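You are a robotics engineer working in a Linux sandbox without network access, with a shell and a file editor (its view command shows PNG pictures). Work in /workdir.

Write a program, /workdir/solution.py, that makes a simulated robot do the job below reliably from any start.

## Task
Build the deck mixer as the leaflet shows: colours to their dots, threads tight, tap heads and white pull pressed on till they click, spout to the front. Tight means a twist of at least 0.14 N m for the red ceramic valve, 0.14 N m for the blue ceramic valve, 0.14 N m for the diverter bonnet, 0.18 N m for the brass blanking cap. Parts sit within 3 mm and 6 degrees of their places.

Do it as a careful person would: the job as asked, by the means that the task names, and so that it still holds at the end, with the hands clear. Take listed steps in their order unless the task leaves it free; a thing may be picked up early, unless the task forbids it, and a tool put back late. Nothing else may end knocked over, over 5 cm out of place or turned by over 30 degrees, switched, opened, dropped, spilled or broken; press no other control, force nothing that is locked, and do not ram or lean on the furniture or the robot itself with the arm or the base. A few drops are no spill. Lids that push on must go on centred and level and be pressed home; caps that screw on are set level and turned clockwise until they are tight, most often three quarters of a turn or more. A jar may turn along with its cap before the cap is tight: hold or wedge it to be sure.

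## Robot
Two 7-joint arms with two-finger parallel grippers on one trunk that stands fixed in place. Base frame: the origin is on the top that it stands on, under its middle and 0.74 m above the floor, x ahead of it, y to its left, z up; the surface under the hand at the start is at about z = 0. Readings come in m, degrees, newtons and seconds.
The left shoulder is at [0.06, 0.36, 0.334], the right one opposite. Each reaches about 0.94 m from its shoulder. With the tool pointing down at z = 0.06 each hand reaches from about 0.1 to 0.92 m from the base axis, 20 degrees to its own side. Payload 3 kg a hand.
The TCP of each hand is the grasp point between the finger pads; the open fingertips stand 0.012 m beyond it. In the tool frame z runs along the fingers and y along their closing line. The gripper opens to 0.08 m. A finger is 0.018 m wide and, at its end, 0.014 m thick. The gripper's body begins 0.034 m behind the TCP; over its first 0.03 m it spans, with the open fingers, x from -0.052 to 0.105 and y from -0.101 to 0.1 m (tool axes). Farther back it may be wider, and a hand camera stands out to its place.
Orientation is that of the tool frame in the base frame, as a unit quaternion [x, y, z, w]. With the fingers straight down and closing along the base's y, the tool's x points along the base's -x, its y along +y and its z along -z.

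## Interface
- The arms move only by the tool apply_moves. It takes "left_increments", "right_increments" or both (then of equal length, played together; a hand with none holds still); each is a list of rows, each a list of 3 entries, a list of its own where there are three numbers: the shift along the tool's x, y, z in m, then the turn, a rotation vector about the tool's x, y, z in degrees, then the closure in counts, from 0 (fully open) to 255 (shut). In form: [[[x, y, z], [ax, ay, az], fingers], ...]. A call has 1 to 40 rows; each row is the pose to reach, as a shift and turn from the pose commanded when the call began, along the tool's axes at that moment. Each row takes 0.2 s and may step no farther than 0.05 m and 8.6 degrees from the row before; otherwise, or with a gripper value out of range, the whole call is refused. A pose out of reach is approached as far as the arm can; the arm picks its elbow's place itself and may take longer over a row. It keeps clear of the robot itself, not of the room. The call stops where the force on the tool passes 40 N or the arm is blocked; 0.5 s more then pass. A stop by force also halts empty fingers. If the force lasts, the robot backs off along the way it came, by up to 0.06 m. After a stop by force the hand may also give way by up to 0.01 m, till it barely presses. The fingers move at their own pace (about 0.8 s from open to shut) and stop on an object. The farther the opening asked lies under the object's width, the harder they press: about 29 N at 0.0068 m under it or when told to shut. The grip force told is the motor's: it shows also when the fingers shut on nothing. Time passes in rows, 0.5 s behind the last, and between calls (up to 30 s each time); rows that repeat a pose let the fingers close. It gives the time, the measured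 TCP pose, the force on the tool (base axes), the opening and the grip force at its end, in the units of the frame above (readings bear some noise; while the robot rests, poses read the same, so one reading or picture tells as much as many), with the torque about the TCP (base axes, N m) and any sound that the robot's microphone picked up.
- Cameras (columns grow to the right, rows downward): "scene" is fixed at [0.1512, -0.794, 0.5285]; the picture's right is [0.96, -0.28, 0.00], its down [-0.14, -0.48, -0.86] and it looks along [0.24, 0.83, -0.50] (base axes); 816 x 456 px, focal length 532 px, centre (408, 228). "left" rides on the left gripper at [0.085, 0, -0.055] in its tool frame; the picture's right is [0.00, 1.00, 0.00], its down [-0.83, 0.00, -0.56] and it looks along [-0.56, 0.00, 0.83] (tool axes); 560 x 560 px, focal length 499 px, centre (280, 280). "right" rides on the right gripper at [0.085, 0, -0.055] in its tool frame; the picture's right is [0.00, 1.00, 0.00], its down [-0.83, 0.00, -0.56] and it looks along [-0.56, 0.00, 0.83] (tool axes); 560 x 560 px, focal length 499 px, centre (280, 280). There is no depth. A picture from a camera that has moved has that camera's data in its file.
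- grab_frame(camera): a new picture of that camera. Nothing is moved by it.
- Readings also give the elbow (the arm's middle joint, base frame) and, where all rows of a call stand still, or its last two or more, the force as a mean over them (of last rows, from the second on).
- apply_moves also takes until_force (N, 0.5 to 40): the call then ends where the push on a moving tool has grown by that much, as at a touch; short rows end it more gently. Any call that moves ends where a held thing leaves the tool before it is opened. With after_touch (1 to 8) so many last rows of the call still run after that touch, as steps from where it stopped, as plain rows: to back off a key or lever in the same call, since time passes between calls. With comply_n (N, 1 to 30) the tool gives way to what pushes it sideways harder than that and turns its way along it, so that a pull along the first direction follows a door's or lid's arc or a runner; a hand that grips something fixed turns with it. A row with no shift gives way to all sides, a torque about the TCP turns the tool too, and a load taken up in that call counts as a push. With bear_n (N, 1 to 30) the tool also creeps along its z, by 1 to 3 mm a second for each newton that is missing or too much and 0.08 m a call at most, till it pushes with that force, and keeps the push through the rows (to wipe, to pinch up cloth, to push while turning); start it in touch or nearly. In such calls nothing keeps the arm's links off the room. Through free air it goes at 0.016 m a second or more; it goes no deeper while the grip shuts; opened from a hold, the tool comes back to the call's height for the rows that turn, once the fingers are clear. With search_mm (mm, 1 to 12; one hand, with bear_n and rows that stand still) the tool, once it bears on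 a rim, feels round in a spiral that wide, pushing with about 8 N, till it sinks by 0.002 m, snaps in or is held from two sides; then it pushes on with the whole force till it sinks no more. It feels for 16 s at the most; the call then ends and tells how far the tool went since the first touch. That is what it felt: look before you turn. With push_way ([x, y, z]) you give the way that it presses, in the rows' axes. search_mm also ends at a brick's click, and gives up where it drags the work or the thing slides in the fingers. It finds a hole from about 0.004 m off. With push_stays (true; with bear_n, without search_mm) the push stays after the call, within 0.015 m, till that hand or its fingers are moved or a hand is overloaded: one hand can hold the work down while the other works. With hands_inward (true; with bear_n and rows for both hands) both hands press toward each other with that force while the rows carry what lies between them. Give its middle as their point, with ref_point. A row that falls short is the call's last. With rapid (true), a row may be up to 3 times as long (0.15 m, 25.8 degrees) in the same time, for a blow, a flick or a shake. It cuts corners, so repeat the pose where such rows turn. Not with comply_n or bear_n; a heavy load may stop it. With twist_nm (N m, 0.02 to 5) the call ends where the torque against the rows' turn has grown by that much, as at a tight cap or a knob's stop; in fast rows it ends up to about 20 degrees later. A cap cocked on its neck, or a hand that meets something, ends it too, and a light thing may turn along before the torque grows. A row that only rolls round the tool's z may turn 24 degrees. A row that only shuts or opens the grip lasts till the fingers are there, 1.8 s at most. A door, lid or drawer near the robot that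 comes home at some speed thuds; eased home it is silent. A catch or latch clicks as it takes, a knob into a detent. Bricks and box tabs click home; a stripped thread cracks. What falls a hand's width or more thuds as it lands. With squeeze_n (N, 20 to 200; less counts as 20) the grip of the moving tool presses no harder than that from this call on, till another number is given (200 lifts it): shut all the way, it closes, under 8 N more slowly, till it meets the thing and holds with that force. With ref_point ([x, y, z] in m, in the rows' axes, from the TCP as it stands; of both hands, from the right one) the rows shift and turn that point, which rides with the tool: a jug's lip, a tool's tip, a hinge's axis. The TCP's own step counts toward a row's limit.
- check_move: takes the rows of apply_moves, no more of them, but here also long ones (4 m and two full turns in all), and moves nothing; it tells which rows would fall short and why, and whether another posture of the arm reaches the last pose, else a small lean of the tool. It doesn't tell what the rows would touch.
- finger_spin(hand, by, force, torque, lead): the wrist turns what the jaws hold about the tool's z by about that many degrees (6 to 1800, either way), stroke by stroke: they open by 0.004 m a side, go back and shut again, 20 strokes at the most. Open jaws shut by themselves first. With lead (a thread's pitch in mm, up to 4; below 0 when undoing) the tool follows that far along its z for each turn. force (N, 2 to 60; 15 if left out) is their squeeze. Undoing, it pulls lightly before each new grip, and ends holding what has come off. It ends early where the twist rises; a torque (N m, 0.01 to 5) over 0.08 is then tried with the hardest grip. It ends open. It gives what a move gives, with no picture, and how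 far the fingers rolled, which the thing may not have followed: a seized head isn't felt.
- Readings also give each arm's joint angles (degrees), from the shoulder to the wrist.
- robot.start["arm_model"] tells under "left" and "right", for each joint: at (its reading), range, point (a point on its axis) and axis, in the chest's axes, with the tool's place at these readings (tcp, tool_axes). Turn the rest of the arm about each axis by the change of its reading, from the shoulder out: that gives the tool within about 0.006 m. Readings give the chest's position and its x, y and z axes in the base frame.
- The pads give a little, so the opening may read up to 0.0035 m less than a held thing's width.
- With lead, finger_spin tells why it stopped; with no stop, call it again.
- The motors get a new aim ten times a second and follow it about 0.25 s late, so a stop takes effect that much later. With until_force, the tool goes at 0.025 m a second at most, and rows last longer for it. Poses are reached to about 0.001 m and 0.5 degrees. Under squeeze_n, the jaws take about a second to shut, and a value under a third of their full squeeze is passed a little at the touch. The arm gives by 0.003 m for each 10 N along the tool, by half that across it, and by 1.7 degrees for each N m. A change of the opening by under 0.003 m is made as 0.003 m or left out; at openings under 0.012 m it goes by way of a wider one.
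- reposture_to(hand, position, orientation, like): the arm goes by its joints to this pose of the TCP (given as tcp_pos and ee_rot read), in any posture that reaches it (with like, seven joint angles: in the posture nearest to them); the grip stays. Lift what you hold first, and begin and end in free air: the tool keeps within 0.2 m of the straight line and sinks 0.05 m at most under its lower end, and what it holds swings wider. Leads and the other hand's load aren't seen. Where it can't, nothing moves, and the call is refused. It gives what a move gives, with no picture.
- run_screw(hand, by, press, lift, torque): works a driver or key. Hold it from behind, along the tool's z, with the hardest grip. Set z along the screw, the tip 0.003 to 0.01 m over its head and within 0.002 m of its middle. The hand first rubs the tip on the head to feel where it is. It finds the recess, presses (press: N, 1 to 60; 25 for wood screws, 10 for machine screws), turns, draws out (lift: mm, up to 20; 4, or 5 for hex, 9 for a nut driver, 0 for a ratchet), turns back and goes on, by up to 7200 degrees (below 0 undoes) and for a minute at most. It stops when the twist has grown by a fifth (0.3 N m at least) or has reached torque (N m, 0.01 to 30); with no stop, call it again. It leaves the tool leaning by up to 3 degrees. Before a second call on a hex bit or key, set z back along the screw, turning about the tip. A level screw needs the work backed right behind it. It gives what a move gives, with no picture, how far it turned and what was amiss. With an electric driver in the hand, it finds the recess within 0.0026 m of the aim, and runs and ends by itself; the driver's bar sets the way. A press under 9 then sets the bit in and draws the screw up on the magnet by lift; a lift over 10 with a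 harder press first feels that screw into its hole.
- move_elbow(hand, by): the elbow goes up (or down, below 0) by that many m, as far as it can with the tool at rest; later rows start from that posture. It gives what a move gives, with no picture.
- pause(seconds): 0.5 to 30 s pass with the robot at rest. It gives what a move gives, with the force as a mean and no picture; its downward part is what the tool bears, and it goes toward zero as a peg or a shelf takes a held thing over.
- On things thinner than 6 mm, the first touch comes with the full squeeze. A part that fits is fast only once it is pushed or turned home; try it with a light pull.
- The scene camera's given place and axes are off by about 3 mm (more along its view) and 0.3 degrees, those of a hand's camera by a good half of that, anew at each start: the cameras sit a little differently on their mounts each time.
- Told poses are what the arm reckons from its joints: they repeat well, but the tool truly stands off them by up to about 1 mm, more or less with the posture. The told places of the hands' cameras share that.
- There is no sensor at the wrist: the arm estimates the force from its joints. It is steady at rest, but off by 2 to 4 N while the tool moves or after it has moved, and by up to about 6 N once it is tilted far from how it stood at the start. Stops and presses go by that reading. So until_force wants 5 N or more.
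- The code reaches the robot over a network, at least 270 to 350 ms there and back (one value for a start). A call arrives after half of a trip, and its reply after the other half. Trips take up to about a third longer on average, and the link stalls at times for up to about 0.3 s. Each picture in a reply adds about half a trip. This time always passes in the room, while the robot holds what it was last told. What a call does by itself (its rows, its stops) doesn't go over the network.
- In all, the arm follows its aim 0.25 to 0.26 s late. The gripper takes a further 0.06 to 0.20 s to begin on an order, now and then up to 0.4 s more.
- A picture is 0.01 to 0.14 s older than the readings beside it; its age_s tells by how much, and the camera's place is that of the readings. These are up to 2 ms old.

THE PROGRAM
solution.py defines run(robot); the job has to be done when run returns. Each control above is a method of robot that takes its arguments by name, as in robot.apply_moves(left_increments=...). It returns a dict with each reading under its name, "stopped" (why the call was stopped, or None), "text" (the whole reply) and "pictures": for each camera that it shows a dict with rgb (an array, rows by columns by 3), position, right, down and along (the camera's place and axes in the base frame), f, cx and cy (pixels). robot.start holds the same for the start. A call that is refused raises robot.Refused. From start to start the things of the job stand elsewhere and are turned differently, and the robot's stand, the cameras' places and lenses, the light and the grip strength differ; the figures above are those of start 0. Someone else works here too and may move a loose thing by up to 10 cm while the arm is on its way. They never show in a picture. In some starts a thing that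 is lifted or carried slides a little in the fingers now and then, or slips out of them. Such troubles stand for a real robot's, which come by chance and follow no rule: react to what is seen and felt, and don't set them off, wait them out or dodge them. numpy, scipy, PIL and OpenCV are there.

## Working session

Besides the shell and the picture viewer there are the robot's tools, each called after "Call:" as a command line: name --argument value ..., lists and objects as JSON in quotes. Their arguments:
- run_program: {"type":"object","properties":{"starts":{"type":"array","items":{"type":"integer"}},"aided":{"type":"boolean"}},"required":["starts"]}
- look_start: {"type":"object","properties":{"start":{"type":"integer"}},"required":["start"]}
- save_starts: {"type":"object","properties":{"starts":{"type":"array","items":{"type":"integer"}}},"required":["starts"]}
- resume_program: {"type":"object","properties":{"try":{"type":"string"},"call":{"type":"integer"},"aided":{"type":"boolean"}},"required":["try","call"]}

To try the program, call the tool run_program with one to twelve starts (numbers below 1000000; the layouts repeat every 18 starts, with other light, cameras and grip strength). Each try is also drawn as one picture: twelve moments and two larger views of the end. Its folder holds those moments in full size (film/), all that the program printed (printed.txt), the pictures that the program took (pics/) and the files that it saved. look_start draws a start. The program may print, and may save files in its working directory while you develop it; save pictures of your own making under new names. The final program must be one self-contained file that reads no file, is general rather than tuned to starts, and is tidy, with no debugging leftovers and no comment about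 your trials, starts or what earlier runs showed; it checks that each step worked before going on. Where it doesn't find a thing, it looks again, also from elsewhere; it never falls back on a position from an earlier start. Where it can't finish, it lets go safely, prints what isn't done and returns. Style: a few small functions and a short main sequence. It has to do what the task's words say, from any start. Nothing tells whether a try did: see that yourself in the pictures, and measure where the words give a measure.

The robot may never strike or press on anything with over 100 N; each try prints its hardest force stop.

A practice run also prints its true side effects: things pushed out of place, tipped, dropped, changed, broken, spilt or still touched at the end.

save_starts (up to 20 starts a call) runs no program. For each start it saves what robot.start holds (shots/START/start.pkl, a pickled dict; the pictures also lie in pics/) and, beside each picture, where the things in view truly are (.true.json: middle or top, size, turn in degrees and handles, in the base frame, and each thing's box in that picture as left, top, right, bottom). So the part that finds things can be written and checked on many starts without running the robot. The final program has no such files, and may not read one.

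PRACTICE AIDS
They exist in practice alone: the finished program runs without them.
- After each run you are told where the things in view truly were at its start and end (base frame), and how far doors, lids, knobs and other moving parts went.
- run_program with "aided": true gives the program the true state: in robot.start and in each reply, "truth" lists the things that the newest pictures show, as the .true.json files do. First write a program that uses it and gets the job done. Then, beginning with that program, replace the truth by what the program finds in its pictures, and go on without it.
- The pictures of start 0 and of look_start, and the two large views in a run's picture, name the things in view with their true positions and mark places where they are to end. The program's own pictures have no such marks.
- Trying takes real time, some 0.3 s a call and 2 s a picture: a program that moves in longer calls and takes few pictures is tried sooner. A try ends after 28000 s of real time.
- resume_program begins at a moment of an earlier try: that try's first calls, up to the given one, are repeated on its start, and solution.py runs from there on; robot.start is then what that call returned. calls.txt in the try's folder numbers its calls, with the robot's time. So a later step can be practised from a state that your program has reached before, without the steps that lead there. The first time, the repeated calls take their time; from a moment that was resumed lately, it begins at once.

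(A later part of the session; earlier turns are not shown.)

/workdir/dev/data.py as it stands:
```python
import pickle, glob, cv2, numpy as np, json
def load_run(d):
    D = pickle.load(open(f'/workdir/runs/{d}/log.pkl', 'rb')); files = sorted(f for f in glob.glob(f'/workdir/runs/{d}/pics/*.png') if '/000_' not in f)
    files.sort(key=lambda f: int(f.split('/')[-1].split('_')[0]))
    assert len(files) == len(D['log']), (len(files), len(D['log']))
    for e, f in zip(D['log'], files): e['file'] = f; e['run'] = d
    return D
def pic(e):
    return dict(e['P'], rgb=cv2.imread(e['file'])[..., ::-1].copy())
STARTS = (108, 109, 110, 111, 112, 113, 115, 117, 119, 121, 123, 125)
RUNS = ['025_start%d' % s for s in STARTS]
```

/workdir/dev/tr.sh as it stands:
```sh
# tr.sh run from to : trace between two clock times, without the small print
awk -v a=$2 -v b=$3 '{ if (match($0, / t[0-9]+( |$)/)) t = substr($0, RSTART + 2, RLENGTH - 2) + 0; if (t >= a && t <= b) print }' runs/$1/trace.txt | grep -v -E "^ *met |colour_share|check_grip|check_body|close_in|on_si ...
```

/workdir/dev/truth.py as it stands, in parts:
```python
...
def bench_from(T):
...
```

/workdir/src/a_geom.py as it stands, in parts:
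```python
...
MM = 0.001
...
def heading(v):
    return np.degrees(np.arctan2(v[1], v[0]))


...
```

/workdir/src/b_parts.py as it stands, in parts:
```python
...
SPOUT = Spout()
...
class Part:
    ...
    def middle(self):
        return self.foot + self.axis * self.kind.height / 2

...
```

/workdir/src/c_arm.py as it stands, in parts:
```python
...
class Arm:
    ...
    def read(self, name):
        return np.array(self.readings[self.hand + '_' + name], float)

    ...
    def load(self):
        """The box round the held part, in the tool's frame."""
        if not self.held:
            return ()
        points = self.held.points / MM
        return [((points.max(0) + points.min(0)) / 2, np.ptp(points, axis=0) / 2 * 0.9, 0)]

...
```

```bash
cd /workdir; ls dev runs | head -150; cat dev/build.sh; cat dev/trace.py; cat dev/v1n.py
```

```text
dev:
aid.py
build.sh
c1.py
c2.py
cal.pkl
data.py
dry.sh
e1.py
e10.py
e11.py
e12.py
e13.py
e14.py
e15.py
e16.py
e17.py
e2.py
e3.py
e4.py
e5.py
e6.py
e7.py
e8.py
e9.py
fake.py
full.pkl
job0.py
kin0.py
lib0.py
looks.txt
lst.py
m1.py
m2.py
margins.py
mont.py
o1.py
o10.py
o2.py
o3.py
o4.py
o5.py
o6.py
o7.py
o8.py
o9.py
old
p1.py
r1.py
s1.py
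s1.sh
s10.py
s2.py
s3.py
s4.py
s5.py
s6.py
s7.py
s8.py
s9.py
samples.pkl
screws.sh
t0.pkl
t1.pkl
t10.pkl
t11.pkl
t12.pkl
t13.pkl
t14.pkl
t15.pkl
t16.pkl
t17.pkl
t2.pkl
t3.pkl
t4.pkl
t5.pkl
t6.pkl
t7.pkl
t8.pkl
t9.pkl
teyes.py
tr.sh
trace.py
truth.py
two.sh
v0.py
v1.py
v1n.py
v2.py
vis.py

runs:
002_start12
003_start0
004_start0
005_start12
006_start8
007_start8
008_start12
008_start3
009_start10
010_start10
011_start10
012_start8
013_start8
014_start8
015_start8
016_start8
017_start0
018_start14
019_start14
020_start10
021_start10
022_start10
023_start26
023_start8
024_start26
024_start44
024_start62
024_start8
024_start80
024_start98
025_start108
025_start109
025_start110
025_start111
025_start112
025_start113
025_start115
025_start117
025_start119
025_start121
025_start123
025_start125
026_start109
027_start126
027_start127
027_start128
027_start129
028_start126
028_start127
028_start128
028_start129
029_start130
029_start131
029_start132
029_start133
029_start134
029_start135
029_start136
# usage: build.sh [dev]   -> solution.py (with dev logging when an argument is given)
cd /workdir && python3 - "$@" <<'PY'
import sys
text = ''.join(open('src/' + f + '.py').read() for f in 'a_geom b_parts c_arm d_view e_find f_plan g_work'.split())
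text = text.replace('#LOOKS\n', open('dev/looks.txt').read())
for extra in sys.argv[1:]:
    text += '\n' + open('dev/' + extra + '.py').read()
open('solution.py', 'w').write(text)
PY
python3 -c "import solution" && wc -l solution.py
# ---- development logging only
import pickle, time, signal, sys, traceback, functools
np.set_printoptions(precision=4, suppress=True, linewidth=250)
LOG, OUT, DEPTH, STATE = [], [None], [0], {}
def say(*a):
    if OUT[0] is None: OUT[0] = open('trace.txt', 'w')
    print('  ' * DEPTH[0] + ' '.join(str(x) for x in a), file=OUT[0], flush=True)
def pack(p): return p and (p.kind.name, p.foot.copy(), p.axes.copy())
def show(x):
    if isinstance(x, Part): return '<%s foot %s mid %s tilt %.1f hd %.0f>' % (x.kind.name, (x.foot / MM).round(1), (x.middle / MM).round(1), x.tilt, heading(x.axes[:, 0 if x.kind is SPOUT else 2]))
    if isinstance(x, Arm): return x.hand
    if isinstance(x, Step): return '%s@%s' % (x.kind.name, x.site)
    if isinstance(x, Option): return '<c%.0f %s p %s yaw %.0f lean %.0f>' % (x.cost, x.arm.hand, (x.p / MM).round(1), heading(-x.R[:, 0]), angle(x.R[:, 2], -UP))
    if isinstance(x, dict): return {show(k): show(v) for k, v in x.items()}
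    if isinstance(x, (float, np.floating)): return round(float(x), 4)
    if isinstance(x, (int, bool, np.bool_, type(None), str)): return x
    if isinstance(x, list) and x and isinstance(x[0], View): return '%d views' % len(x)
    return '.'
QUIET = ('left_', 'right_', 'chest', 'clock', 'stopped', 'left joints', 'right joints')
_call = Arm.call
def call(self, control, **a):
    STATE['n'] = STATE.get('n', 0) + 1
    try: rep = _call(self, control, **a)
    except Trouble as t: say('REFUSED', t, self.q, np.round(a.get('like', 0)), self.p, a.get('position')); raise
    STATE['clock'] = self.readings['clock']
    extra = [l for l in rep['text'].split('\n') if l and not l.startswith(QUIET)]
    opts = {k: v for k, v in a.items() if k in ('until_force', 'twist_nm', 'bear_n', 'search_mm', 'squeeze_n')}
    if control != 'grab_frame' and (opts or rep['stopped'] or extra):
        say('    t%.0f' % STATE['clock'], self.hand[0], control[:5], opts, (self.p / MM).round(1), 'yaw %.1f' % heading(-self.R[:, 0]), 'F', self.read('wrist_force'), 'Tz', self.read('ft_torque')[2], 'w', self.opening, 'g', self.read('gripper_force'), (rep['stopped'] or '')[:110], ' | '.join(extra)[:200])
    if control == 'grab_frame':
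        P = dict(rep['pictures'][self.hand]); P.pop('rgb'); b = self.bench
        f, names = sys._getframe(1), []
        while f: names.append(f.f_code.co_name); f = f.f_back
        tag = '/'.join(n for n in names[::-1] if n in TRACED + ['sweep'])
        LOG.append(dict(tag=tag, P=P, hand=self.hand, p=self.p, R=self.R, opening=self.opening, q={x.hand: x.q for x in b.arms}, truth=rep.get('truth'), clock=STATE['clock'],
                        held=pack(self.held), shift=self.camera_shift.copy(), mat_tone=self.mat_tone, body=b.body, mat=b.mat, leaflet=b.leaflet, holder=b.holder,
                        loose=[pack(x) for x in b.loose], fitted=[pack(x) for x in b.fitted], step=STATE.get('step')))
        if 'sweep' not in tag:
            T = sorted((t for t in rep.get('truth') or [] if 'yaw' in t), key=lambda t: np.linalg.norm(t['centre'] - self.p - self.R[:, 2] * 0.04))
            T = [t for t in T if 'body' not in t['name']][:1] + [t for t in T if 'body' in t['name']][:1]
            say('    pic %d t%.0f' % (len(LOG) - 1, STATE['clock']), [(t['name'], (np.array(t['centre']) / MM).round(1).tolist(), t['foot_top_z'], t['yaw'], t['tilt']) for t in T])
    return rep
Arm.call = call
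TRACED = 'survey take_stock free_hands stand_back carry_out place fetch fitting_costs take put_down insert inspect drive_home screw press twist_borne reach close_in check_grip check_body seen_closely on_site in_fingers relocate_body colour_share'.split()
LEAVES = 'fitting_costs reach close_in twist_borne seen_closely in_fingers relocate_body colour_share'.split()
def traced(name):
    f = globals()[name]
    def g(*a, **k):
        t0 = time.process_time(); args = [s for s in map(show, a) if s != '.']
        if name == 'carry_out': STATE['step'] = a[1]
        if name not in LEAVES: say(name, *args, 't%.0f' % STATE.get('clock', 0))
        DEPTH[0] += 1
        try: r = f(*a, **k)
        except Trouble as t:
            DEPTH[0] -= 1; say('!!', name, 'TROUBLE', t); raise
        DEPTH[0] -= 1
        if name == 'survey':
            b = a[0]
            for n in ('mat', 'body', 'leaflet'): say('  ', n, getattr(b, n)[0] / MM, 'yaw %.2f' % heading(getattr(b, n)[1][:, 0]))
            for x in b.loose: say('  ', show(x))
            say('   cameras', [x.camera_shift / MM for x in b.arms])
        more = ['body', a[1].body[0] / MM, 'yaw %.2f' % heading(a[1].body[1][:, 0]), 'met %.2f' % STATE['met']] if name == 'relocate_body' else ['met %.2f' % STATE['met']] if name in ('colour_share',) else []
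        if name == 'reach' and r: more = [r.arm.q.round(0)]
        if name in LEAVES or r is not None: say(name, '->', show(r), *more, 'cpu %.1f' % (time.process_time() - t0))
        return r
    g.__name__ = name; globals()[name] = g
for _name in TRACED: traced(_name)
_fit_edges = fit_edges
def fit_edges(*a, **k):
    r = _fit_edges(*a, **k); STATE['met'] = r[2]
    if sys._getframe(1).f_code.co_name in ('in_fingers', 'sharpened') and STATE.get('step') is not None: say('met %.2f' % r[2])
    return r
def _alarm(*a): raise SystemExit('watchdog')
_run = run
def run(robot):
    signal.signal(signal.SIGALRM, _alarm); signal.alarm(7000)
    t0 = time.time()
    try: _run(robot)
    except BaseException: say(traceback.format_exc()); print(traceback.format_exc()[-600:])
    say('END clock', STATE.get('clock'), 'calls', STATE.get('n'), 'pics', len(LOG), 'cpu %.0f real %.0f' % (time.process_time(), time.time() - t0))
    pickle.dump(dict(model=robot.start.get('arm_model'), chest=robot.start['chest position'], log=LOG), open('log.pkl', 'wb'))
"""loader for logs written by dev/trace.py"""
import sys, glob, time; sys.path.insert(0, '/workdir/dev')
text = ''.join(open('/workdir/src/' + f + '.py').read() for f in 'a_geom b_parts c_arm d_view e_find f_plan g_work'.split())
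exec(text.replace('#LOOKS\n', open('/workdir/dev/looks.txt').read()))
exec(open('/workdir/dev/truth.py').read().split('def make_arms')[0])
from data import load_run, pic; import vis
np.set_printoptions(precision=2, suppress=True, linewidth=200)
def unpack(x): return x and Part(kind_of(x[0]), x[1], x[2])
class A:
    def __init__(s, e, cal=None): s.p, s.R, s.opening, s.camera_shift, s.mat_tone, s.held = e['p'], e['R'], e['opening'], (cal or e)['shift'], (cal or e)['mat_tone'], unpack(e['held'])
def view_of(e, cal=None): return View(pic(e), A(e, cal))
def bench_of(e):
    b = Bench(); b.body, b.mat, b.leaflet, b.holder = e['body'], e['mat'], e['leaflet'], e['holder']
    b.loose, b.fitted = [unpack(x) for x in e['loose']], [unpack(x) for x in e['fitted']]; b.update(); return b
def overlay(view, pts, centre=None, half=90, scale=2, gain=1.0, col=(255, 0, 255)):
    px = view.project(pts); c = (px.max(0) + px.min(0)) / 2 if centre is None else centre
    M = np.array([[scale, 0, (half - c[0]) * scale], [0, scale, (half - c[1]) * scale]], float)
    im = cv2.warpAffine(np.clip(255 * (view.rgb / 255) ** gain, 0, 255).astype(np.uint8), M, (int(2 * half * scale),) * 2, flags=cv2.INTER_CUBIC)
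    for u, v in px @ M[:, :2].T + M[:, 2]: cv2.circle(im, (int(u * 16), int(v * 16)), 10, col, -1, cv2.LINE_AA, 4)
    return im
def runs(pattern): return [d.split('/')[-1] for d in sorted(glob.glob('/workdir/runs/' + pattern))]
def sweeps(D):
    """(views, the entry that follows) for each sweep"""
    log, i = D['log'], 0
    while i < len(log):
        if 'sweep' in log[i]['tag'] and i + 16 <= len(log) and all('sweep' in e['tag'] for e in log[i:i + 16]):
            cal = {h: next((e for e in log[i + 16:] if e['hand'] == h and e['mat_tone'] is not None), None) for h in ('left', 'right')}
            yield i, [view_of(e, cal[e['hand']]) for e in log[i:i + 16]]
            i += 16
        else: i += 1
class NoRobot:
    class Refused(Exception): pass
def world(D, i):
    """bench with arms as at log entry i (planning only)"""
    e = D['log'][i]; b = bench_of(e); readings = {'arm_model': D['model'], 'chest position': D['chest']}
    b.arms = [Arm(NoRobot(), h, readings, b) for h in ('left', 'right')]
    for a in b.arms:
        q = e['q'][a.hand]; p, R = a.chain.pose(q)
        readings.update({a.hand + '_joint angles': q, a.hand + '_tcp_pos': p[0], a.hand + '_ee_rot': Rotation.from_matrix(R[0]).as_quat(), a.hand + '_width': 0.08})
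        if a.hand == e['hand']:
            readings.update({a.hand + '_tcp_pos': e['p'], a.hand + '_ee_rot': Rotation.from_matrix(e['R']).as_quat(), a.hand + '_width': e['opening']}); a.held = unpack(e['held'])
    return b, next(a for a in b.arms if a.hand == e['hand'])
def sh(x):
    if isinstance(x, Part): return '<%s mid %s tilt %.1f hd %.0f>' % (x.kind.name, (x.middle / MM).round(1), x.tilt, heading(x.axis))
    if isinstance(x, Option): return '<c%.0f %s p %s yaw %.0f lean %.0f back %.3f>' % (x.cost, x.arm.hand, (x.p / MM).round(1), heading(-x.R[:, 0]), angle(x.R[:, 2], -UP), x.back)
    return x
```

```bash
cd /workdir; cat dev/looks.txt; cat dev/fake.py | head -150; cat dev/dry.sh; cat dev/r1.py; df -h /workdir /tmp | tail -2
```

```text
LOOKS = {
    'mat': [(3, -16, -4, -5, 16, 4, 2), (3, -12, 10, 0, 18, 6, 2), (94, -1, 0, 0, 11, 3, 2)],
    'wood': [(1, 18, 35, -3, 20, 3, 2), (25, 38, 38, -1, 13, 2, 2), (27, 38, 40, 1, 12, 2, 2), (47, 39, 41, 2, 12, 2, 2)],
    'brass': [(14, -56, 23, 30, 14, 8, 12), (36, -10, 50, 36, 27, 8, 8), (43, 18, 32, 24, 25, 8, 5), (8, 41, 35, 0, 31, 7, 9)],
    'chrome': [(5, 0, 31, -7, 27, 17, 9), (25, 19, 17, -21, 25, 8, 4), (45, 39, 32, -12, 35, 5, 4), (25, 50, 17, -18, 30, 10, 8)],
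    'mirror': [(6, -43, -4, -34, 16, 8, 14), (30, -29, 1, -1, 17, 6, 4), (42, 2, 29, -8, 32, 11, 6), (22, 12, 40, 2, 15, 4, 4)],
    'red': [(61, -14, 104, -18, 19, 12, 4), (39, -1, 71, -8, 44, 23, 6)],
    'blue': [(56, -10, 0, -57, 25, 10, 8), (44, 41, 25, -33, 22, 7, 11)],
    'green': [(41, -39, -15, 27, 17, 6, 6), (59, 6, -18, 23, 13, 5, 5)],
    'black': [(20, -63, 13, 8, 25, 18, 14), (80, -59, 27, -15, 23, 5, 4)],
    'white': [(22, 7, 25, -8, 16, 6, 4), (78, 60, 29, -13, 14, 4, 4)],
    'paper': [(11, 0, 32, -11, 16, 4, 4), (89, 44, 33, -10, 15, 3, 3)],
}
"""kinematic stand-in for dry runs of the planning; perception is replaced by the truth"""
import sys, pickle, numpy as np, time, os
text = ''.join(open('/workdir/src/' + f + '.py').read() for f in 'a_geom b_parts c_arm d_view e_find f_plan g_work'.split())
exec(text.replace('#LOOKS\n', open('/workdir/dev/looks.txt').read()))
exec(open('/workdir/dev/truth.py').read().split('def make_arms')[0])
W = {}
def copy(p): return Part(p.kind, p.foot, p.axes.copy())
def nearest(part, pool): 
    pool = [x for x in pool if x.kind is part.kind]
    return min(pool, key=lambda x: np.linalg.norm(x.middle - part.middle)) if pool else None
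def camera_error(view): return np.zeros(3)
def mat_tone(views): return np.zeros(3)
def find_mat(views): return W['f'].b.mat
def find_body(views, bench): return W['f'].b.body
def find_leaflet(views, bench): return W['f'].b.leaflet
def find_parts(views, bench, wanted): return [copy(x) for x in W['f'].b.loose if x.points[:, 2].min() < 0.02]
def seen_closely(views, bench, part): return copy(nearest(part, W['f'].b.loose))
def relocate_body(views, bench, others=()): STATE['met'] = 1; return True
def in_fingers(view, held): return W['f'].held[view.arm.hand][1] if view.arm.hand in W['f'].held else None
def on_site(views, bench, step):
    x = nearest(Part(step.kind, bench.on_body(step.site, step.rest), np.eye(3)), W['f'].b.loose).seen_from(*bench.body)
    if np.linalg.norm(x.foot[:2] / MM - step.site) < 3:
        return Part(x.kind, np.r_[x.foot[:2], (step.seat if any(f.f_code.co_name == 'drive_home' for f in frames()) else step.rest) * MM], x.axes)
def frames():
    f = sys._getframe()
    while f: yield f; f = f.f_back
exec(open('/workdir/dev/trace.py').read())
class Fake:
    class Refused(Exception): pass
    def __init__(s, k):
        s.start = pickle.load(open(f'/workdir/shots/{k}/start.pkl', 'rb'))
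        s.chain = {h: Chain(s.start['arm_model'][h], np.array(s.start['chest position'])) for h in ('left', 'right')}
        s.q = {h: np.array(s.start[h + '_joint angles'], float) for h in s.chain}; s.w = {h: 0.08 for h in s.chain}; s.held = {}; s.clock = 0
        T = pickle.load(open(f'/workdir/dev/t{k}.pkl', 'rb')); s.b = bench_from(T); s.fixed = [t for t in T if 'body' in t['name'] or 'leaflet' in t['name']]
        for kind in KINDS:
            while sum(p.kind is kind for p in s.b.loose) < kind.count:
                s.b.update(); foot = max(free_spots(s.b), key=lambda x: abs(x[1] - s.b.body[0][1])); s.b.loose.append(Part(kind, foot, np.eye(3)))
        s.start.update(s.reply()); s.twists = 0
    def pose(s, h): p, R = s.chain[h].pose(s.q[h]); return p[0], R[0]
    def reply(s, stopped=None, text='', tz=0):
        d = dict(stopped=stopped, text=text, clock=s.clock)
        for h in s.q:
            p, R = s.pose(h); d.update({h + '_tcp_pos': p, h + '_ee_rot': Rotation.from_matrix(R).as_quat(), h + '_joint angles': s.q[h], h + '_width': s.w[h], h + '_wrist_force': np.zeros(3), h + '_ft_torque': np.array([0, 0, tz]), h + '_gripper_force': 0})
        return d
    def goto(s, h, p, R, seed=None):
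        q, ok = s.chain[h].solve(p, R, s.q[h] if seed is None else seed, margin=1)
        if not ok[0]: print('!!! FAKE unreachable', h, p, s.q[h].round(0))
        s.q[h] = q[0]
        if h in s.held: part, rel = s.held[h]; n = rel.carried_by(*s.pose(h)); part.foot, part.axes = n.foot, n.axes
    def apply_moves(s, left_increments=None, right_increments=None, **o):
        h, rows = ('left', left_increments) if left_increments else ('right', right_increments)
        assert 1 <= len(rows) <= 40
        p0, R0 = s.pose(h); s.clock += 1; last = (np.zeros(3), np.zeros(3))
        for sh, tw, g in rows:
            assert np.linalg.norm(np.array(sh) - last[0]) < 0.05 and np.linalg.norm(np.array(tw) - last[1]) < (8.6 if np.abs(np.r_[sh, tw[:2]]).max() > 1e-9 else 24), (sh, tw, last); last = (sh, tw)
            s.clock += 0.2; s.goto(h, p0 + R0 @ sh, R0 @ Rotation.from_rotvec(tw, degrees=True).as_matrix()); w = 0.08 * (1 - g / 255); p, R = s.pose(h)
            if h in s.held:
                part = s.held[h][0]
                if w > s.w[h]:
                    del s.held[h]; s.w[h] = w
                    if part.points[:, 2].min() < 0.02:
                        m = part.middle; part.axes = np.eye(3) if part.tilt < 25 else turn(UP, heading(part.axis)) @ turn([0, 1, 0], 90)
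                        if part.tilt > 25: part.foot = m - part.axis * part.kind.height / 2
                        part.foot[2] += s.b.ground(part.foot) - part.points[:, 2].min()
            else:
                part = min(s.b.loose, key=lambda x: np.linalg.norm(x.points - p, axis=1).min())
                if g == 255 and 'squeeze_n' in o and np.linalg.norm(part.points - p, axis=1).min() < 0.02: s.held[h] = part, part.seen_from(p, R); s.w[h] = part.kind.width or 0.02
                else: s.w[h] = w
        tight = any(f.f_code.co_name == 'twist_borne' for f in frames()) and rows[0][2] == 255
        return s.reply('the torque grew by the amount asked' if 'twist_nm' in o and np.random.rand() < 0.3 else None, 'heard: snap' if 'bear_n' in o else '', 0.4 * tight)
    def reposture_to(s, hand, position, orientation, like):
        s.clock += 2.2; s.goto(hand, np.array(position), Rotation.from_quat(orientation).as_matrix(), np.array(like)); return s.reply()
    def check_move(s, **a): return dict(text='ok')
    def grab_frame(s, camera):
        p, R = s.pose(camera)
        P = dict(rgb=np.zeros((56, 56, 3), np.uint8), position=p + R @ CAMERA_PLACE, right=R[:, 1], along=R @ CAMERA_ALONG, down=np.cross(R @ CAMERA_ALONG, R[:, 1]), f=499, cx=280, cy=280)
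        return dict(s.reply(), pictures={camera: P})
for k in sys.argv[1:]:
    os.makedirs('/tmp/fake/' + k, exist_ok=True); os.chdir('/tmp/fake/' + k); OUT[0] = None; LOG.clear()
    t0 = time.time(); f = W['f'] = Fake(int(k)); print('=== layout', k)
    run(f)
    print('=== done', k, 'clock %.0f cpu %.0f' % (f.clock, time.time() - t0))
cd /workdir; export OMP_NUM_THREADS=1 OPENBLAS_NUM_THREADS=1
timeout 560 python3 -u dev/fake.py $1 > /tmp/f1.txt 2>&1 &
timeout 560 python3 -u dev/fake.py $2 > /tmp/f2.txt 2>&1; wait
cat /tmp/f1.txt /tmp/f2.txt
exec(open('/workdir/dev/v1n.py').read())
rng = np.random.default_rng(int(sys.argv[1])); res = []
for r in runs('028*')[int(sys.argv[1])::2]:
    D = load_run(r)
    for e in D['log']:
        if not e['tag'].endswith('check_body'): continue
        v, b, step = [view_of(e)], bench_of(e), STEPS[e['step']]
        relocate_body(v, b); ref = b.body; site = b.on_body(step.site)
        for size in (1, 2, 3):
            sp = turn(UP, rng.uniform(-3, 3) * size); other = ref[0] + ref[1] @ np.r_[rng.choice([-0.1, 0, 0.1]) * np.array([0, 1]), 0]
            b.body = (other + sp @ (ref[0] - other) + np.r_[rng.uniform(-3, 3, 2) * size * MM, 0]) * [1, 1, 0], sp @ ref[1]
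            ok = relocate_body(v, b)
            res.append([size, ok, np.linalg.norm(b.on_body(step.site) - site) / MM, abs(heading(b.body[1][:, 0]) - heading(ref[1][:, 0]))])
res = np.array(res)
for size in (1, 2, 3):
    x = res[res[:, 0] == size]; print(size, len(x), 'rejected', (x[:, 1] == 0).sum(), 'wrong', x[(x[:, 1] == 1) & (x[:, 2] > 1), 2:].ravel())
for r in runs('028*')[int(sys.argv[1])::2]:
    D = load_run(r)
    for i, views in sweeps(D):
        t0 = time.time(); e = D['log'][i]; b = Bench(); b.fitted = [unpack(x) for x in e['fitted']]; wanted = [s.kind for s in STEPS[len(b.fitted):]]
        b.mat = find_mat(views); b.body = find_body(views, b); b.leaflet = find_leaflet(views, b); parts = find_parts(views, b, wanted)
        T = [t for x in D['log'][i:i + 16] for t in x['truth'] if 'yaw' in t]
        errs = [min([np.linalg.norm(part_from(t).middle - p.middle) for t in T if t['name'] == p.kind.name] or [9]) / MM for p in parts]
        tb = body_from(next(t for t in T if 'body' in t['name']))
        print(r, i, len(parts), '/', len(wanted), 'max err %.1f' % max(errs), 'body err', (b.body[0] - tb[0]) / MM, 'yaw %.1f' % (heading(b.body[1][:, 0]) - heading(tb[1][:, 0])), '%.0fs' % (time.time() - t0))
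import resource; print(resource.getrusage(0).ru_maxrss)
/dev/vda        252G  3.8G   78G   5% /
/dev/vda        252G  3.8G   78G   5% /
```

```bash
cd /workdir; cat dev/s1.py | head -60; cat dev/truth.py | head -60; sh dev/tr.sh 029_start132 0 2000 200 | grep -vE "^\s+t[0-9]+ |met 0|head pan" | sed -n 1,140p
```

```text
exec(open('/workdir/dev/v1n.py').read())
D = load_run('029_start136'); E = D['log'][94:97]; views = [view_of(e) for e in E]; b = bench_of(E[0])
part = [x for x in b.loose if x.kind is SHROUD and x.lies][0]; print(sh(part))
t = [t for t in E[0]['truth'] if t['name'] == 'chrome shroud'][0]; true = part_from(t); print(sh(true))
disregard_fixtures(views, b)
print('expected', sharpened(views, b, part)[0], 'true', sharpened(views, b, true)[0], sh(sharpened(views, b, true)[1]), settled(views, b, true)[0], sh(settled(views, b, true)[1]))
for s, o in candidates(views, b, part.middle * [1, 1, 0], [SHROUD]): m, oo = sharpened(views, b, o); print(int(s), sh(o), m, sh(oo))
ims = [v.rgb for v in views] + [overlay(v, sight(v, *true.edges(v.eye), [true])[1], half=140) for v in views]
vis.save(ims, '/tmp/a.png', 3)

import pickle, time
def kind_of(name): return next((k for k in KINDS if k.name == name), None)
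def part_from(t, head=None):
    k = kind_of(t['name']); c = np.array(t['centre'])
    if k is SPOUT:
        A = turn(UP, t['yaw'] + 90) @ turn([0, 1, 0], -t['tilt'])
        return Part(k, c + A @ [0.046, 0, -0.0645], A)
    h = t['yaw'] - 90 if head is None else head
    A = turn(UP, h) @ turn([0, 1, 0], t['tilt'] if t['tilt'] > 40 else 0)
    foot = c - A[:, 2] * k.height / 2
    if t['tilt'] == 0: foot[2] = t['foot_top_z'][0]
    return Part(k, foot, A)
def body_from(t):
    A = turn(UP, t['yaw'] + 90); return np.array(t['centre']) * [1, 1, 0] - A @ [0.0165, 0, 0], A
def bench_from(T):
    b = Bench(); seen = set()
    for t in T:
        key = (t['name'], tuple(t.get('centre', ())))
        if key in seen or 'yaw' not in t: continue
        seen.add(key); A = turn(UP, t['yaw'] + 90); c = np.array(t['centre']) * [1, 1, 0]
        if 'body' in t['name']: b.body = body_from(t); b.mat = b.mat or (c + A @ [0.029, 0, 0], A)
        elif 'leaflet' in t['name']: b.leaflet = (c - A @ [0.0935, 0, 0], A)
        elif kind_of(t['name']):
            b.loose.append(part_from(t))
            if 'spout' in t['name']: b.holder = b.loose[-1].foot
    b.update(); return b
def make_arms(robot, bench):
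    readings = dict(robot.start)
    L, R = (Arm(robot, h, readings, bench) for h in ('left', 'right'))
    L.other, R.other = R, L
    return L, R
LOG = []
def grab(arm, tag, **more):
    rep = arm.call('grab_frame', camera=arm.hand)
    P = dict(rep['pictures'][arm.hand]); rgb = P.pop('rgb')
    LOG.append(dict(tag=tag, P=P, hand=arm.hand, p=arm.p, R=arm.R, opening=arm.opening, q={a.hand: a.q for a in (arm, arm.other)}, truth=rep.get('truth'), **more))
    return rep
def dump(robot): pickle.dump(dict(model=robot.start.get('arm_model'), chest=robot.start['chest position'], log=LOG), open('log.pkl', 'wb'))
import signal, sys
def _alarm(*a): raise SystemExit('watchdog')
def watchdog(seconds):
    signal.signal(signal.SIGALRM, _alarm); signal.alarm(seconds)
carry_out 0 black seat seal@(0, 100) t0
 take_stock black seat seal@(0, 100) t0
 survey t0
 mat [295.6721 55.4581 0. ] yaw -0.02
 body [250.3466 55.5352 0. ] yaw 0.03
 leaflet [458.7764 5.814 0. ] yaw 1.47
 <swivel spout foot [ 595. -209.8 0.6] mid [ 595.2 -211.9 36.6] tilt 3.3 hd 96>
 <chrome shroud foot [201.3 268.5 6. ] mid [201.3 268.5 24.5] tilt 0.0 hd 0>
 <chrome shroud foot [ 280.3 -144.7 6. ] mid [ 280.3 -144.7 24.5] tilt 0.0 hd 0>
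 <blue tap head foot [ 205.3 -264.9 6. ] mid [ 205.3 -264.9 19.5] tilt 0.0 hd 0>
 <red tap head foot [280.1 340.6 6. ] mid [280.1 340.6 19.5] tilt 0.0 hd 0>
 <brass blanking cap foot [ 409.5 -123. 6. ] mid [ 409.5 -123. 16.4] tilt 0.0 hd 0>
 <blue ceramic valve foot [194. 375. 20.] mid [178.5 358.8 21.1] tilt 87.3 hd -134>
 <diverter bonnet foot [461.9 326.2 0. ] mid [461.9 326.2 8.1] tilt 0.0 hd 0>
 <red ceramic valve foot [ 204.8 -194.9 6. ] mid [ 204.8 -194.9 28.5] tilt 0.0 hd 0>
 <white diverter pull foot [365.2 360.4 6. ] mid [365.2 360.4 15. ] tilt 0.0 hd 0>
 <black seat seal foot [ 205.8 -129.8 6. ] mid [ 205.8 -129.8 11. ] tilt 0.0 hd 0>
 <black seat seal foot [124.2 235.6 0. ] mid [124.2 235.6 5. ] tilt 0.0 hd 0>
 <green check valve foot [382.4 91.2 6. ] mid [382.4 91.2 18. ] tilt 0.0 hd 0>
 <diverter piston foot [325.4 223.3 6. ] mid [325.4 223.3 27.5] tilt 0.0 hd 0>
 cameras [array([-2.81 , 0.0756, 2.9902]), array([-0.4423, 3.2745, -2.5511])]
 place black seat seal@(0, 100) t70
 fetch black seat seal@(0, 100) t70
 fitting_costs -> {'left': 300, 'right': 1.0}
 take <black seat seal foot [124.2 235.6 0. ] mid [124.2 235.6 5. ] tilt 0.0 hd 0> {'left': 300, 'right': 1.0} t70
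 reach -> <c336 right p [124.2 235.6 21.5] yaw 105 lean 22> [ 91. 28. -3. 127. 61. 8. -76.]
 pic 16 t144 [('black seat seal', [123.0, 235.0, 5.0], [0.0, 0.01], 73.0, 0), ('B', [266.0, 55.0, 34.0], [0.006, 0.061], -90.0, 0)]
 pic 17 t147 [('black seat seal', [123.0, 235.0, 5.0], [0.0, 0.01], 73.0, 0), ('B', [266.0, 55.0, 34.0], [0.006, 0.061], -90.0, 0)]
 seen_closely -> <black seat seal foot [123.5 233.9 0. ] mid [123.5 233.9 5. ] tilt 0.0 hd 0>
 pic 18 t158 [('black seat seal', [129.0, 215.0, 60.0], [0.055, 0.066], 82.0, 1), ('B', [266.0, 55.0, 34.0], [0.006, 0.061], -90.0, 0)]
 in_fingers -> <black seat seal foot [ 5.1 -0. 21.4] mid [ 3.2 -0. 16.8] tilt 157.8 hd 180>
 take -> right
 put_down right {'left': 300, 'right': 1.0} t158
 reach -> <c28 right p [ 483.5 -362.5 27. ] yaw 60 lean 21> [ -8. 10. 7. 152. 65. 19. -124.]
 take <black seat seal foot [ 205.8 -129.8 6. ] mid [ 205.8 -129.8 11. ] tilt 0.0 hd 0> {'left': 300, 'right': 1.0} t194
 reach -> <c41 right p [ 205.8 -129.8 23. ] yaw 45 lean 0> [-24. -26. 105. 169. 82. 26. -42.]
 pic 19 t205 [('black seat seal', [205.0, -130.0, 11.0], [0.006, 0.016], -90.0, 0), ('B', [266.0, 55.0, 34.0], [0.006, 0.061], -90.0, 0)]
 seen_closely -> <black seat seal foot [ 205.1 -130.5 6. ] mid [ 205.1 -130.5 11. ] tilt 0.0 hd 0>
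 pic 20 t213 [('black seat seal', [206.0, -129.0, 47.0], [0.042, 0.052], -90.0, 0), ('B', [266.0, 55.0, 34.0], [0.006, 0.061], -90.0, 0)]
 in_fingers -> <black seat seal foot [-1. 0.3 17. ] mid [-1. 0.3 12. ] tilt 179.8 hd -0>
 take -> right
 fetch -> right
 insert right black seat seal@(0, 100) t213
 reach -> <c3 right p [249.6 154.8 69.5] yaw 30 lean 0> [ 70. 18. -0. 127. 0. 35. 40.]
 pic 21 t224 [('black seat seal', [250.0, 155.0, 118.0], [0.113, 0.123], -105.0, 1), ('B', [266.0, 55.0, 34.0], [0.006, 0.061], -90.0, 0)]
 in_fingers -> <black seat seal foot [-0.7 0. 17. ] mid [-0.7 0. 12. ] tilt 179.8 hd -0>
 pic 22 t224 [('black seat seal', [250.0, 155.0, 118.0], [0.113, 0.123], -105.0, 1), ('B', [266.0, 55.0, 34.0], [0.006, 0.061], -90.0, 0)]
 inspect right black seat seal@(0, 100) t236
 pic 23 t236 [('black seat seal', [250.0, 155.0, 41.0], [0.036, 0.046], -105.0, 0), ('B', [266.0, 55.0, 34.0], [0.006, 0.061], -90.0, 0)]
 on_site -> <black seat seal foot [ -0. 100.1 35.4] mid [ -0. 100.2 40.4] tilt 0.9 hd 98>
 inspect -> <black seat seal foot [ -0. 100.1 35.4] mid [ -0. 100.2 40.4] tilt 0.9 hd 98>
 drive_home black seat seal@(0, 100) t236
carry_out -> True
carry_out 1 black seat seal@(0, -100) t236
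 place black seat seal@(0, -100) t236
 fetch black seat seal@(0, -100) t236
 fitting_costs -> {'left': 1.0, 'right': 25.2535}
 take <black seat seal foot [ 484.7 -359.7 0. ] mid [ 484.7 -359.7 5. ] tilt 0.0 hd 0> {'left': 1.0, 'right': 25.2535} t236
 reach -> <c25 right p [ 484.7 -359.7 17. ] yaw -0 lean 0> [ 2. 12. -1. 151. 2. 17. -1.]
 pic 24 t250 [('black seat seal', [485.0, -361.0, 5.0], [0.0, 0.01], 37.0, 0), ('B', [266.0, 55.0, 34.0], [0.006, 0.061], -90.0, 0)]
 seen_closely -> <black seat seal foot [ 484.6 -360.6 0. ] mid [ 484.6 -360.6 5. ] tilt 0.0 hd 0>
 pic 25 t259 [('black seat seal', [486.0, -360.0, 65.0], [0.06, 0.07], 37.0, 0), ('B', [266.0, 55.0, 34.0], [0.006, 0.061], -90.0, 0)]
 in_fingers -> <black seat seal foot [-1.3 0.2 17.4] mid [-1.3 0.2 12.4] tilt 179.9 hd 0>
 take -> right
 fetch -> right
 insert right black seat seal@(0, -100) t259
 reach -> <c0 right p [249.1 -45.4 69.8] yaw 0 lean 0> [ 53. -6. 7. 162. 2. 24. 58.]
 pic 26 t267 [('black seat seal', [250.0, -45.0, 118.0], [0.113, 0.123], 37.0, 0), ('B', [266.0, 55.0, 34.0], [0.006, 0.061], -90.0, 0)]
 in_fingers -> <black seat seal foot [-1.1 0.2 17. ] mid [-1.1 0.2 12. ] tilt 179.9 hd 0>
 pic 27 t267 [('black seat seal', [250.0, -45.0, 118.0], [0.113, 0.123], 37.0, 0), ('B', [266.0, 55.0, 34.0], [0.006, 0.061], -90.0, 0)]
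 inspect right black seat seal@(0, -100) t279
 pic 28 t279 [('black seat seal', [250.0, -44.0, 41.0], [0.036, 0.046], 37.0, 0), ('B', [267.0, 55.0, 34.0], [0.006, 0.061], -90.0, 0)]
 on_site -> <black seat seal foot [ 0.2 -99.3 35.8] mid [ 0.3 -99.3 40.8] tilt 0.4 hd 58>
 inspect -> <black seat seal foot [ 0.2 -99.3 35.8] mid [ 0.3 -99.3 40.8] tilt 0.4 hd 58>
 drive_home black seat seal@(0, -100) t279
carry_out -> True
carry_out 2 red ceramic valve@(0, 100) t279
 place red ceramic valve@(0, 100) t279
 fetch red ceramic valve@(0, 100) t279
 fitting_costs -> {'left': 300, 'right': 1.0}
 take <red ceramic valve foot [ 204.8 -194.9 6. ] mid [ 204.8 -194.9 28.5] tilt 0.0 hd 0> {'left': 300, 'right': 1.0} t279
 reach -> <c300 left p [ 204.8 -194.9 41. ] yaw -105 lean 0> [ 68. 25. 7. 122. -6. 33. -26.]
 pic 29 t300 [('red ceramic valve', [205.0, -195.0, 29.0], [0.006, 0.051], -90.0, 0), ('B', [267.0, 55.0, 34.0], [0.006, 0.061], -90.0, 0)]
 seen_closely -> <red ceramic valve foot [ 205.4 -196.2 6. ] mid [ 205.4 -196.2 28.5] tilt 0.0 hd 0>
 pic 30 t309 [('red ceramic valve', [206.0, -194.0, 87.0], [0.065, 0.11], -91.0, 0), ('B', [267.0, 55.0, 34.0], [0.006, 0.061], -90.0, 0)]
 in_fingers -> <red ceramic valve foot [ 0.8 0.4 35.8] mid [ 0.9 0.4 13.3] tilt 179.8 hd -0>
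 take -> left
 put_down left {'left': 300, 'right': 1.0} t309
 reach -> <c15 left p [379.6 -30.8 46.8] yaw -90 lean 0> [ 48. 16. 2. 136. -2. 28. -38.]
 take <red ceramic valve foot [379.9 -30.2 6. ] mid [379.9 -30.2 28.5] tilt 0.0 hd 0> {'left': 300, 'right': 1.0} t334
 reach -> <c1 right p [379.9 -30.2 41. ] yaw 60 lean 0> [ 41. 12. 4. 145. -2. 23. -13.]
 pic 31 t354 [('red ceramic valve', [380.0, -30.0, 29.0], [0.006, 0.051], -76.0, 0), ('B', [267.0, 55.0, 34.0], [0.006, 0.061], -90.0, 0)]
 seen_closely -> <red ceramic valve foot [379.6 -29.9 6. ] mid [379.6 -29.9 28.5] tilt 0.0 hd 0>
 pic 32 t363 [('red ceramic valve', [380.0, -30.0, 88.0], [0.066, 0.111], -76.0, 0), ('B', [267.0, 55.0, 34.0], [0.006, 0.061], -90.0, 0)]
 in_fingers -> <red ceramic valve foot [-0.5 -0. 34.9] mid [-0.5 -0. 12.4] tilt 179.9 hd -0>
 take -> right
 fetch -> right
 insert right red ceramic valve@(0, 100) t363
 reach -> <c0 right p [249.9 154.8 90.8] yaw -0 lean 0> [ 65. 16. 5. 127. -2. 37. 71.]
 pic 33 t371 [('red ceramic valve', [250.0, 156.0, 139.0], [0.116, 0.162], -137.0, 0), ('B', [267.0, 55.0, 34.0], [0.006, 0.061], -90.0, 0)]
 in_fingers -> <red ceramic valve foot [-0.6 0.1 34.9] mid [-0.6 0.1 12.4] tilt 179.9 hd -0>
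 pic 34 t371 [('red ceramic valve', [250.0, 156.0, 139.0], [0.116, 0.162], -137.0, 0), ('B', [267.0, 55.0, 34.0], [0.006, 0.061], -90.0, 0)]
 inspect right red ceramic valve@(0, 100) t383
 pic 35 t383 [('red ceramic valve', [250.0, 155.0, 73.0], [0.051, 0.096], -136.0, 0), ('B', [266.0, 55.0, 34.0], [0.006, 0.061], -90.0, 0)]
 on_site -> <red ceramic valve foot [ 0.7 99.9 48.9] mid [ 0.8 99.9 71.4] tilt 0.3 hd 30>
 inspect -> <red ceramic valve foot [ 0.7 99.9 48.9] mid [ 0.8 99.9 71.4] tilt 0.3 hd 30>
 drive_home red ceramic valve@(0, 100) t383
 screw red ceramic valve@(0, 100) t383
 reach -> <c4 right p [250.3 154.4 69.2] yaw 96 lean 0> [ 66. 18. 4. 128. -3. 34. -24.]
 pic 36 t396 [('red ceramic valve', [250.0, 155.0, 73.0], [0.051, 0.096], -136.0, 0), ('B', [266.0, 55.0, 34.0], [0.006, 0.061], -90.0, 0)]
 twist_borne -> 0.23
 twist_borne -> 0.592
 screw -> right
 inspect right red ceramic valve@(0, 100) t531
 pic 37 t531 [('red ceramic valve', [250.0, 155.0, 69.0], [0.046, 0.091], -136.0, 0), ('B', [266.0, 55.0, 34.0], [0.006, 0.061], -90.0, 0)]
 on_site -> <red ceramic valve foot [ -0.1 100.2 45.6] mid [ -0.1 100.3 68.1] tilt 0.2 hd 62>
 inspect -> <red ceramic valve foot [ -0.1 100.2 45.6] mid [ -0.1 100.3 68.1] tilt 0.2 hd 62>
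carry_out -> True
carry_out 3 blue ceramic valve@(0, -100) t531
 place blue ceramic valve@(0, -100) t531
 fetch blue ceramic valve@(0, -100) t531
 fitting_costs -> {'left': 1.0, 'right': 24.7097}
 take <blue ceramic valve foot [194. 375. 20.] mid [178.5 358.8 21.1] tilt 87.3 hd -134> {'left': 1.0, 'right': 24.7097} t531
 reach -> None
 reach -> None
 !! take TROUBLE no arm has a clear way to the blue ceramic valve
 !! fetch TROUBLE no arm has a clear way to the blue ceramic valve
 !! place TROUBLE no arm has a clear way to the blue ceramic valve
 free_hands t531
 take_stock blue ceramic valve@(0, -100) t566
 reach -> <c2 left p [249.9 -45.4 91.3] yaw -15 lean 0> [ 63. 2. 2. 148. 0. 30. 49.]
 inspect left blue ceramic valve@(0, -100) t585
 pic 38 t585 [('black seat seal', [250.0, -44.0, 41.0], [0.036, 0.046], 37.0, 0), ('B', [266.0, 55.0, 34.0], [0.006, 0.061], -90.0, 0)]
 pic 39 t588 [('black seat seal', [250.0, -44.0, 41.0], [0.036, 0.046], 37.0, 0), ('B', [266.0, 55.0, 34.0], [0.006, 0.061], -90.0, 0)]
 pic 40 t592 [('black seat seal', [250.0, -44.0, 41.0], [0.036, 0.046], 37.0, 0), ('B', [266.0, 55.0, 34.0], [0.006, 0.061], -90.0, 0)]
 survey t595
 mat [295.6219 55.1639 -0. ] yaw -0.02
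 body [250.0252 55.7733 -0. ] yaw 0.08
 leaflet [459.0074 6.7956 0. ] yaw 1.25
 <chrome shroud foot [ 281.1 -144.5 6. ] mid [ 281.1 -144.5 24.5] tilt 0.0 hd 0>
```

```bash
cd /workdir; cat > dev/s1.py <<'E'
exec(open('/workdir/dev/v1n.py').read())
F = pickle.load(open('dev/full.pkl', 'rb'))
print(type(F), list(F)[:20])
for k in sorted(F):
    T = F[k]; b = bench_from(T)
    sp = [x for x in b.loose if x.kind is SPOUT]
    print(k, len(b.loose), 'body', b.body[0], 'yaw %.0f' % heading(b.body[1][:, 0]), 'spout', sp and sp[0].foot / MM, sp and 'hd %.0f' % heading(sp[0].axes[:, 0]), 'lying', [(x.kind.name, (x.middle / MM).round(), round(x.tilt)) for x in b.loose if x.tilt > 10])
    print('    near feet', [(x.kind.name, round(min(np.hypot(x.middle[0] - 0.06, abs(x.middle[1]) - 0.36), 1), 3)) for x in b.loose if np.hypot(x.middle[0] - 0.06, abs(x.middle[1]) - 0.36) < 0.17])
E
python3 dev/s1.py
```

```text
<class 'dict'> [0, 1, 2, 3, 4, 5, 6, 7, 8, 9, 10, 11, 12, 13, 14, 15, 17]
0 14 body [ 0.3  -0.04  0.  ] yaw -1 spout [ 434.31 -343.86    6.  ] hd -1 lying [('blue ceramic valve', array([214., 287.,  19.]), 90)]
    near feet []
1 14 body [ 0.31 -0.08  0.  ] yaw 0 spout [ 449.31 -386.      6.  ] hd 0 lying [('blue ceramic valve', array([104., 183.,  13.]), 90)]
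    near feet []
2 14 body [ 0.3  -0.09  0.  ] yaw 1 spout [ 443.31 -396.14    6.  ] hd 1 lying [('red ceramic valve', array([ 233., -481.,   13.]), 90), ('blue ceramic valve', array([179., 167.,  12.]), 113)]
    near feet []
3 14 body [ 0.3 -0.2  0. ] yaw 0 spout [ 440.31 -500.      6.  ] hd 0 lying [('red ceramic valve', array([ 318., -579.,   13.]), 90), ('blue ceramic valve', array([267.,  93.,  19.]), 90)]
    near feet []
4 14 body [ 0.25 -0.04  0.  ] yaw 0 spout [ 390.31 -350.      6.  ] hd 0 lying [('red ceramic valve', array([ 328., -463.,   13.]), 90), ('blue ceramic valve', array([183., 301.,  19.]), 90)]
    near feet [('blue ceramic valve', np.float64(0.136)), ('blue tap head', np.float64(0.145))]
5 14 body [0.3  0.01 0.  ] yaw 0 spout [ 440.31 -300.      6.  ] hd 0 lying [('red ceramic valve', array([ 252., -389.,   13.]), 90), ('blue ceramic valve', array([182., 300.,  13.]), 102)]
    near feet [('blue ceramic valve', np.float64(0.136))]
6 14 body [0.25 0.06 0.  ] yaw 0 spout [ 390.31 -250.      6.  ] hd 0 lying [('blue ceramic valve', array([178., 359.,  19.]), 90)]
    near feet [('black seat seal', np.float64(0.14)), ('chrome shroud', np.float64(0.169)), ('blue ceramic valve', np.float64(0.118))]
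7 14 body [ 0.3  -0.04  0.  ] yaw 0 spout [ 440.31 -350.      6.  ] hd 0 lying [('red ceramic valve', array([ 298., -421.,   13.]), 90), ('blue ceramic valve', array([265., 227.,  19.]), 90)]
    near feet []
8 14 body [ 0.3 -0.1  0. ] yaw 0 spout [ 440.31 -400.      6.  ] hd 0 lying []
    near feet []
9 14 body [ 0.3 -0.2  0. ] yaw 0 spout [ 440.31 -500.      6.  ] hd 0 lying [('red ceramic valve', array([ 310., -570.,   12.]), 111), ('blue ceramic valve', array([204., 124.,  19.]), 90)]
    near feet []
10 14 body [ 0.3 -0.1  0. ] yaw 0 spout [ 440.31 -400.      6.  ] hd 0 lying []
    near feet []
11 14 body [ 0.3  -0.14  0.  ] yaw 0 spout [ 440.31 -450.      6.  ] hd 0 lying [('red ceramic valve', array([ 320., -524.,   13.]), 90), ('blue ceramic valve', array([251., 171.,  19.]), 90)]
    near feet []
12 14 body [ 0.25 -0.04  0.  ] yaw 0 spout [ 390.31 -350.      6.  ] hd 0 lying [('blue ceramic valve', array([195., 297.,  19.]), 90)]
    near feet [('red ceramic valve', np.float64(0.159)), ('blue ceramic valve', np.float64(0.149)), ('blue tap head', np.float64(0.145))]
13 14 body [ 0.3 -0.2  0. ] yaw 0 spout [ 440.31 -500.      6.  ] hd 0 lying [('red ceramic valve', array([ 281., -590.,   13.]), 90), ('blue ceramic valve', array([231., 125.,  19.]), 90)]
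    near feet []
14 14 body [0.3 0.1 0. ] yaw 0 spout [ 440.31 -200.      6.  ] hd 0 lying [('blue ceramic valve', array([257., 420.,  19.]), 90)]
    near feet [('chrome shroud', np.float64(0.156))]
15 14 body [ 0.29 -0.1   0.  ] yaw 0 spout [ 429.31 -408.      6.  ] hd 0 lying [('blue ceramic valve', array([227., 252.,  19.]), 90)]
    near feet []
17 14 body [ 0.29 -0.11  0.  ] yaw 1 spout [ 437.31 -408.14    6.  ] hd 1 lying [('black seat seal', array([190.,  89.,  70.]), 90), ('diverter piston', array([501.,  11.,  15.]), 68), ('green check valve', array([ 493., -299.,    7.]), 90), ('blue ceramic valve', array([197., 191.,  19.]), 90)]
    near feet []
```

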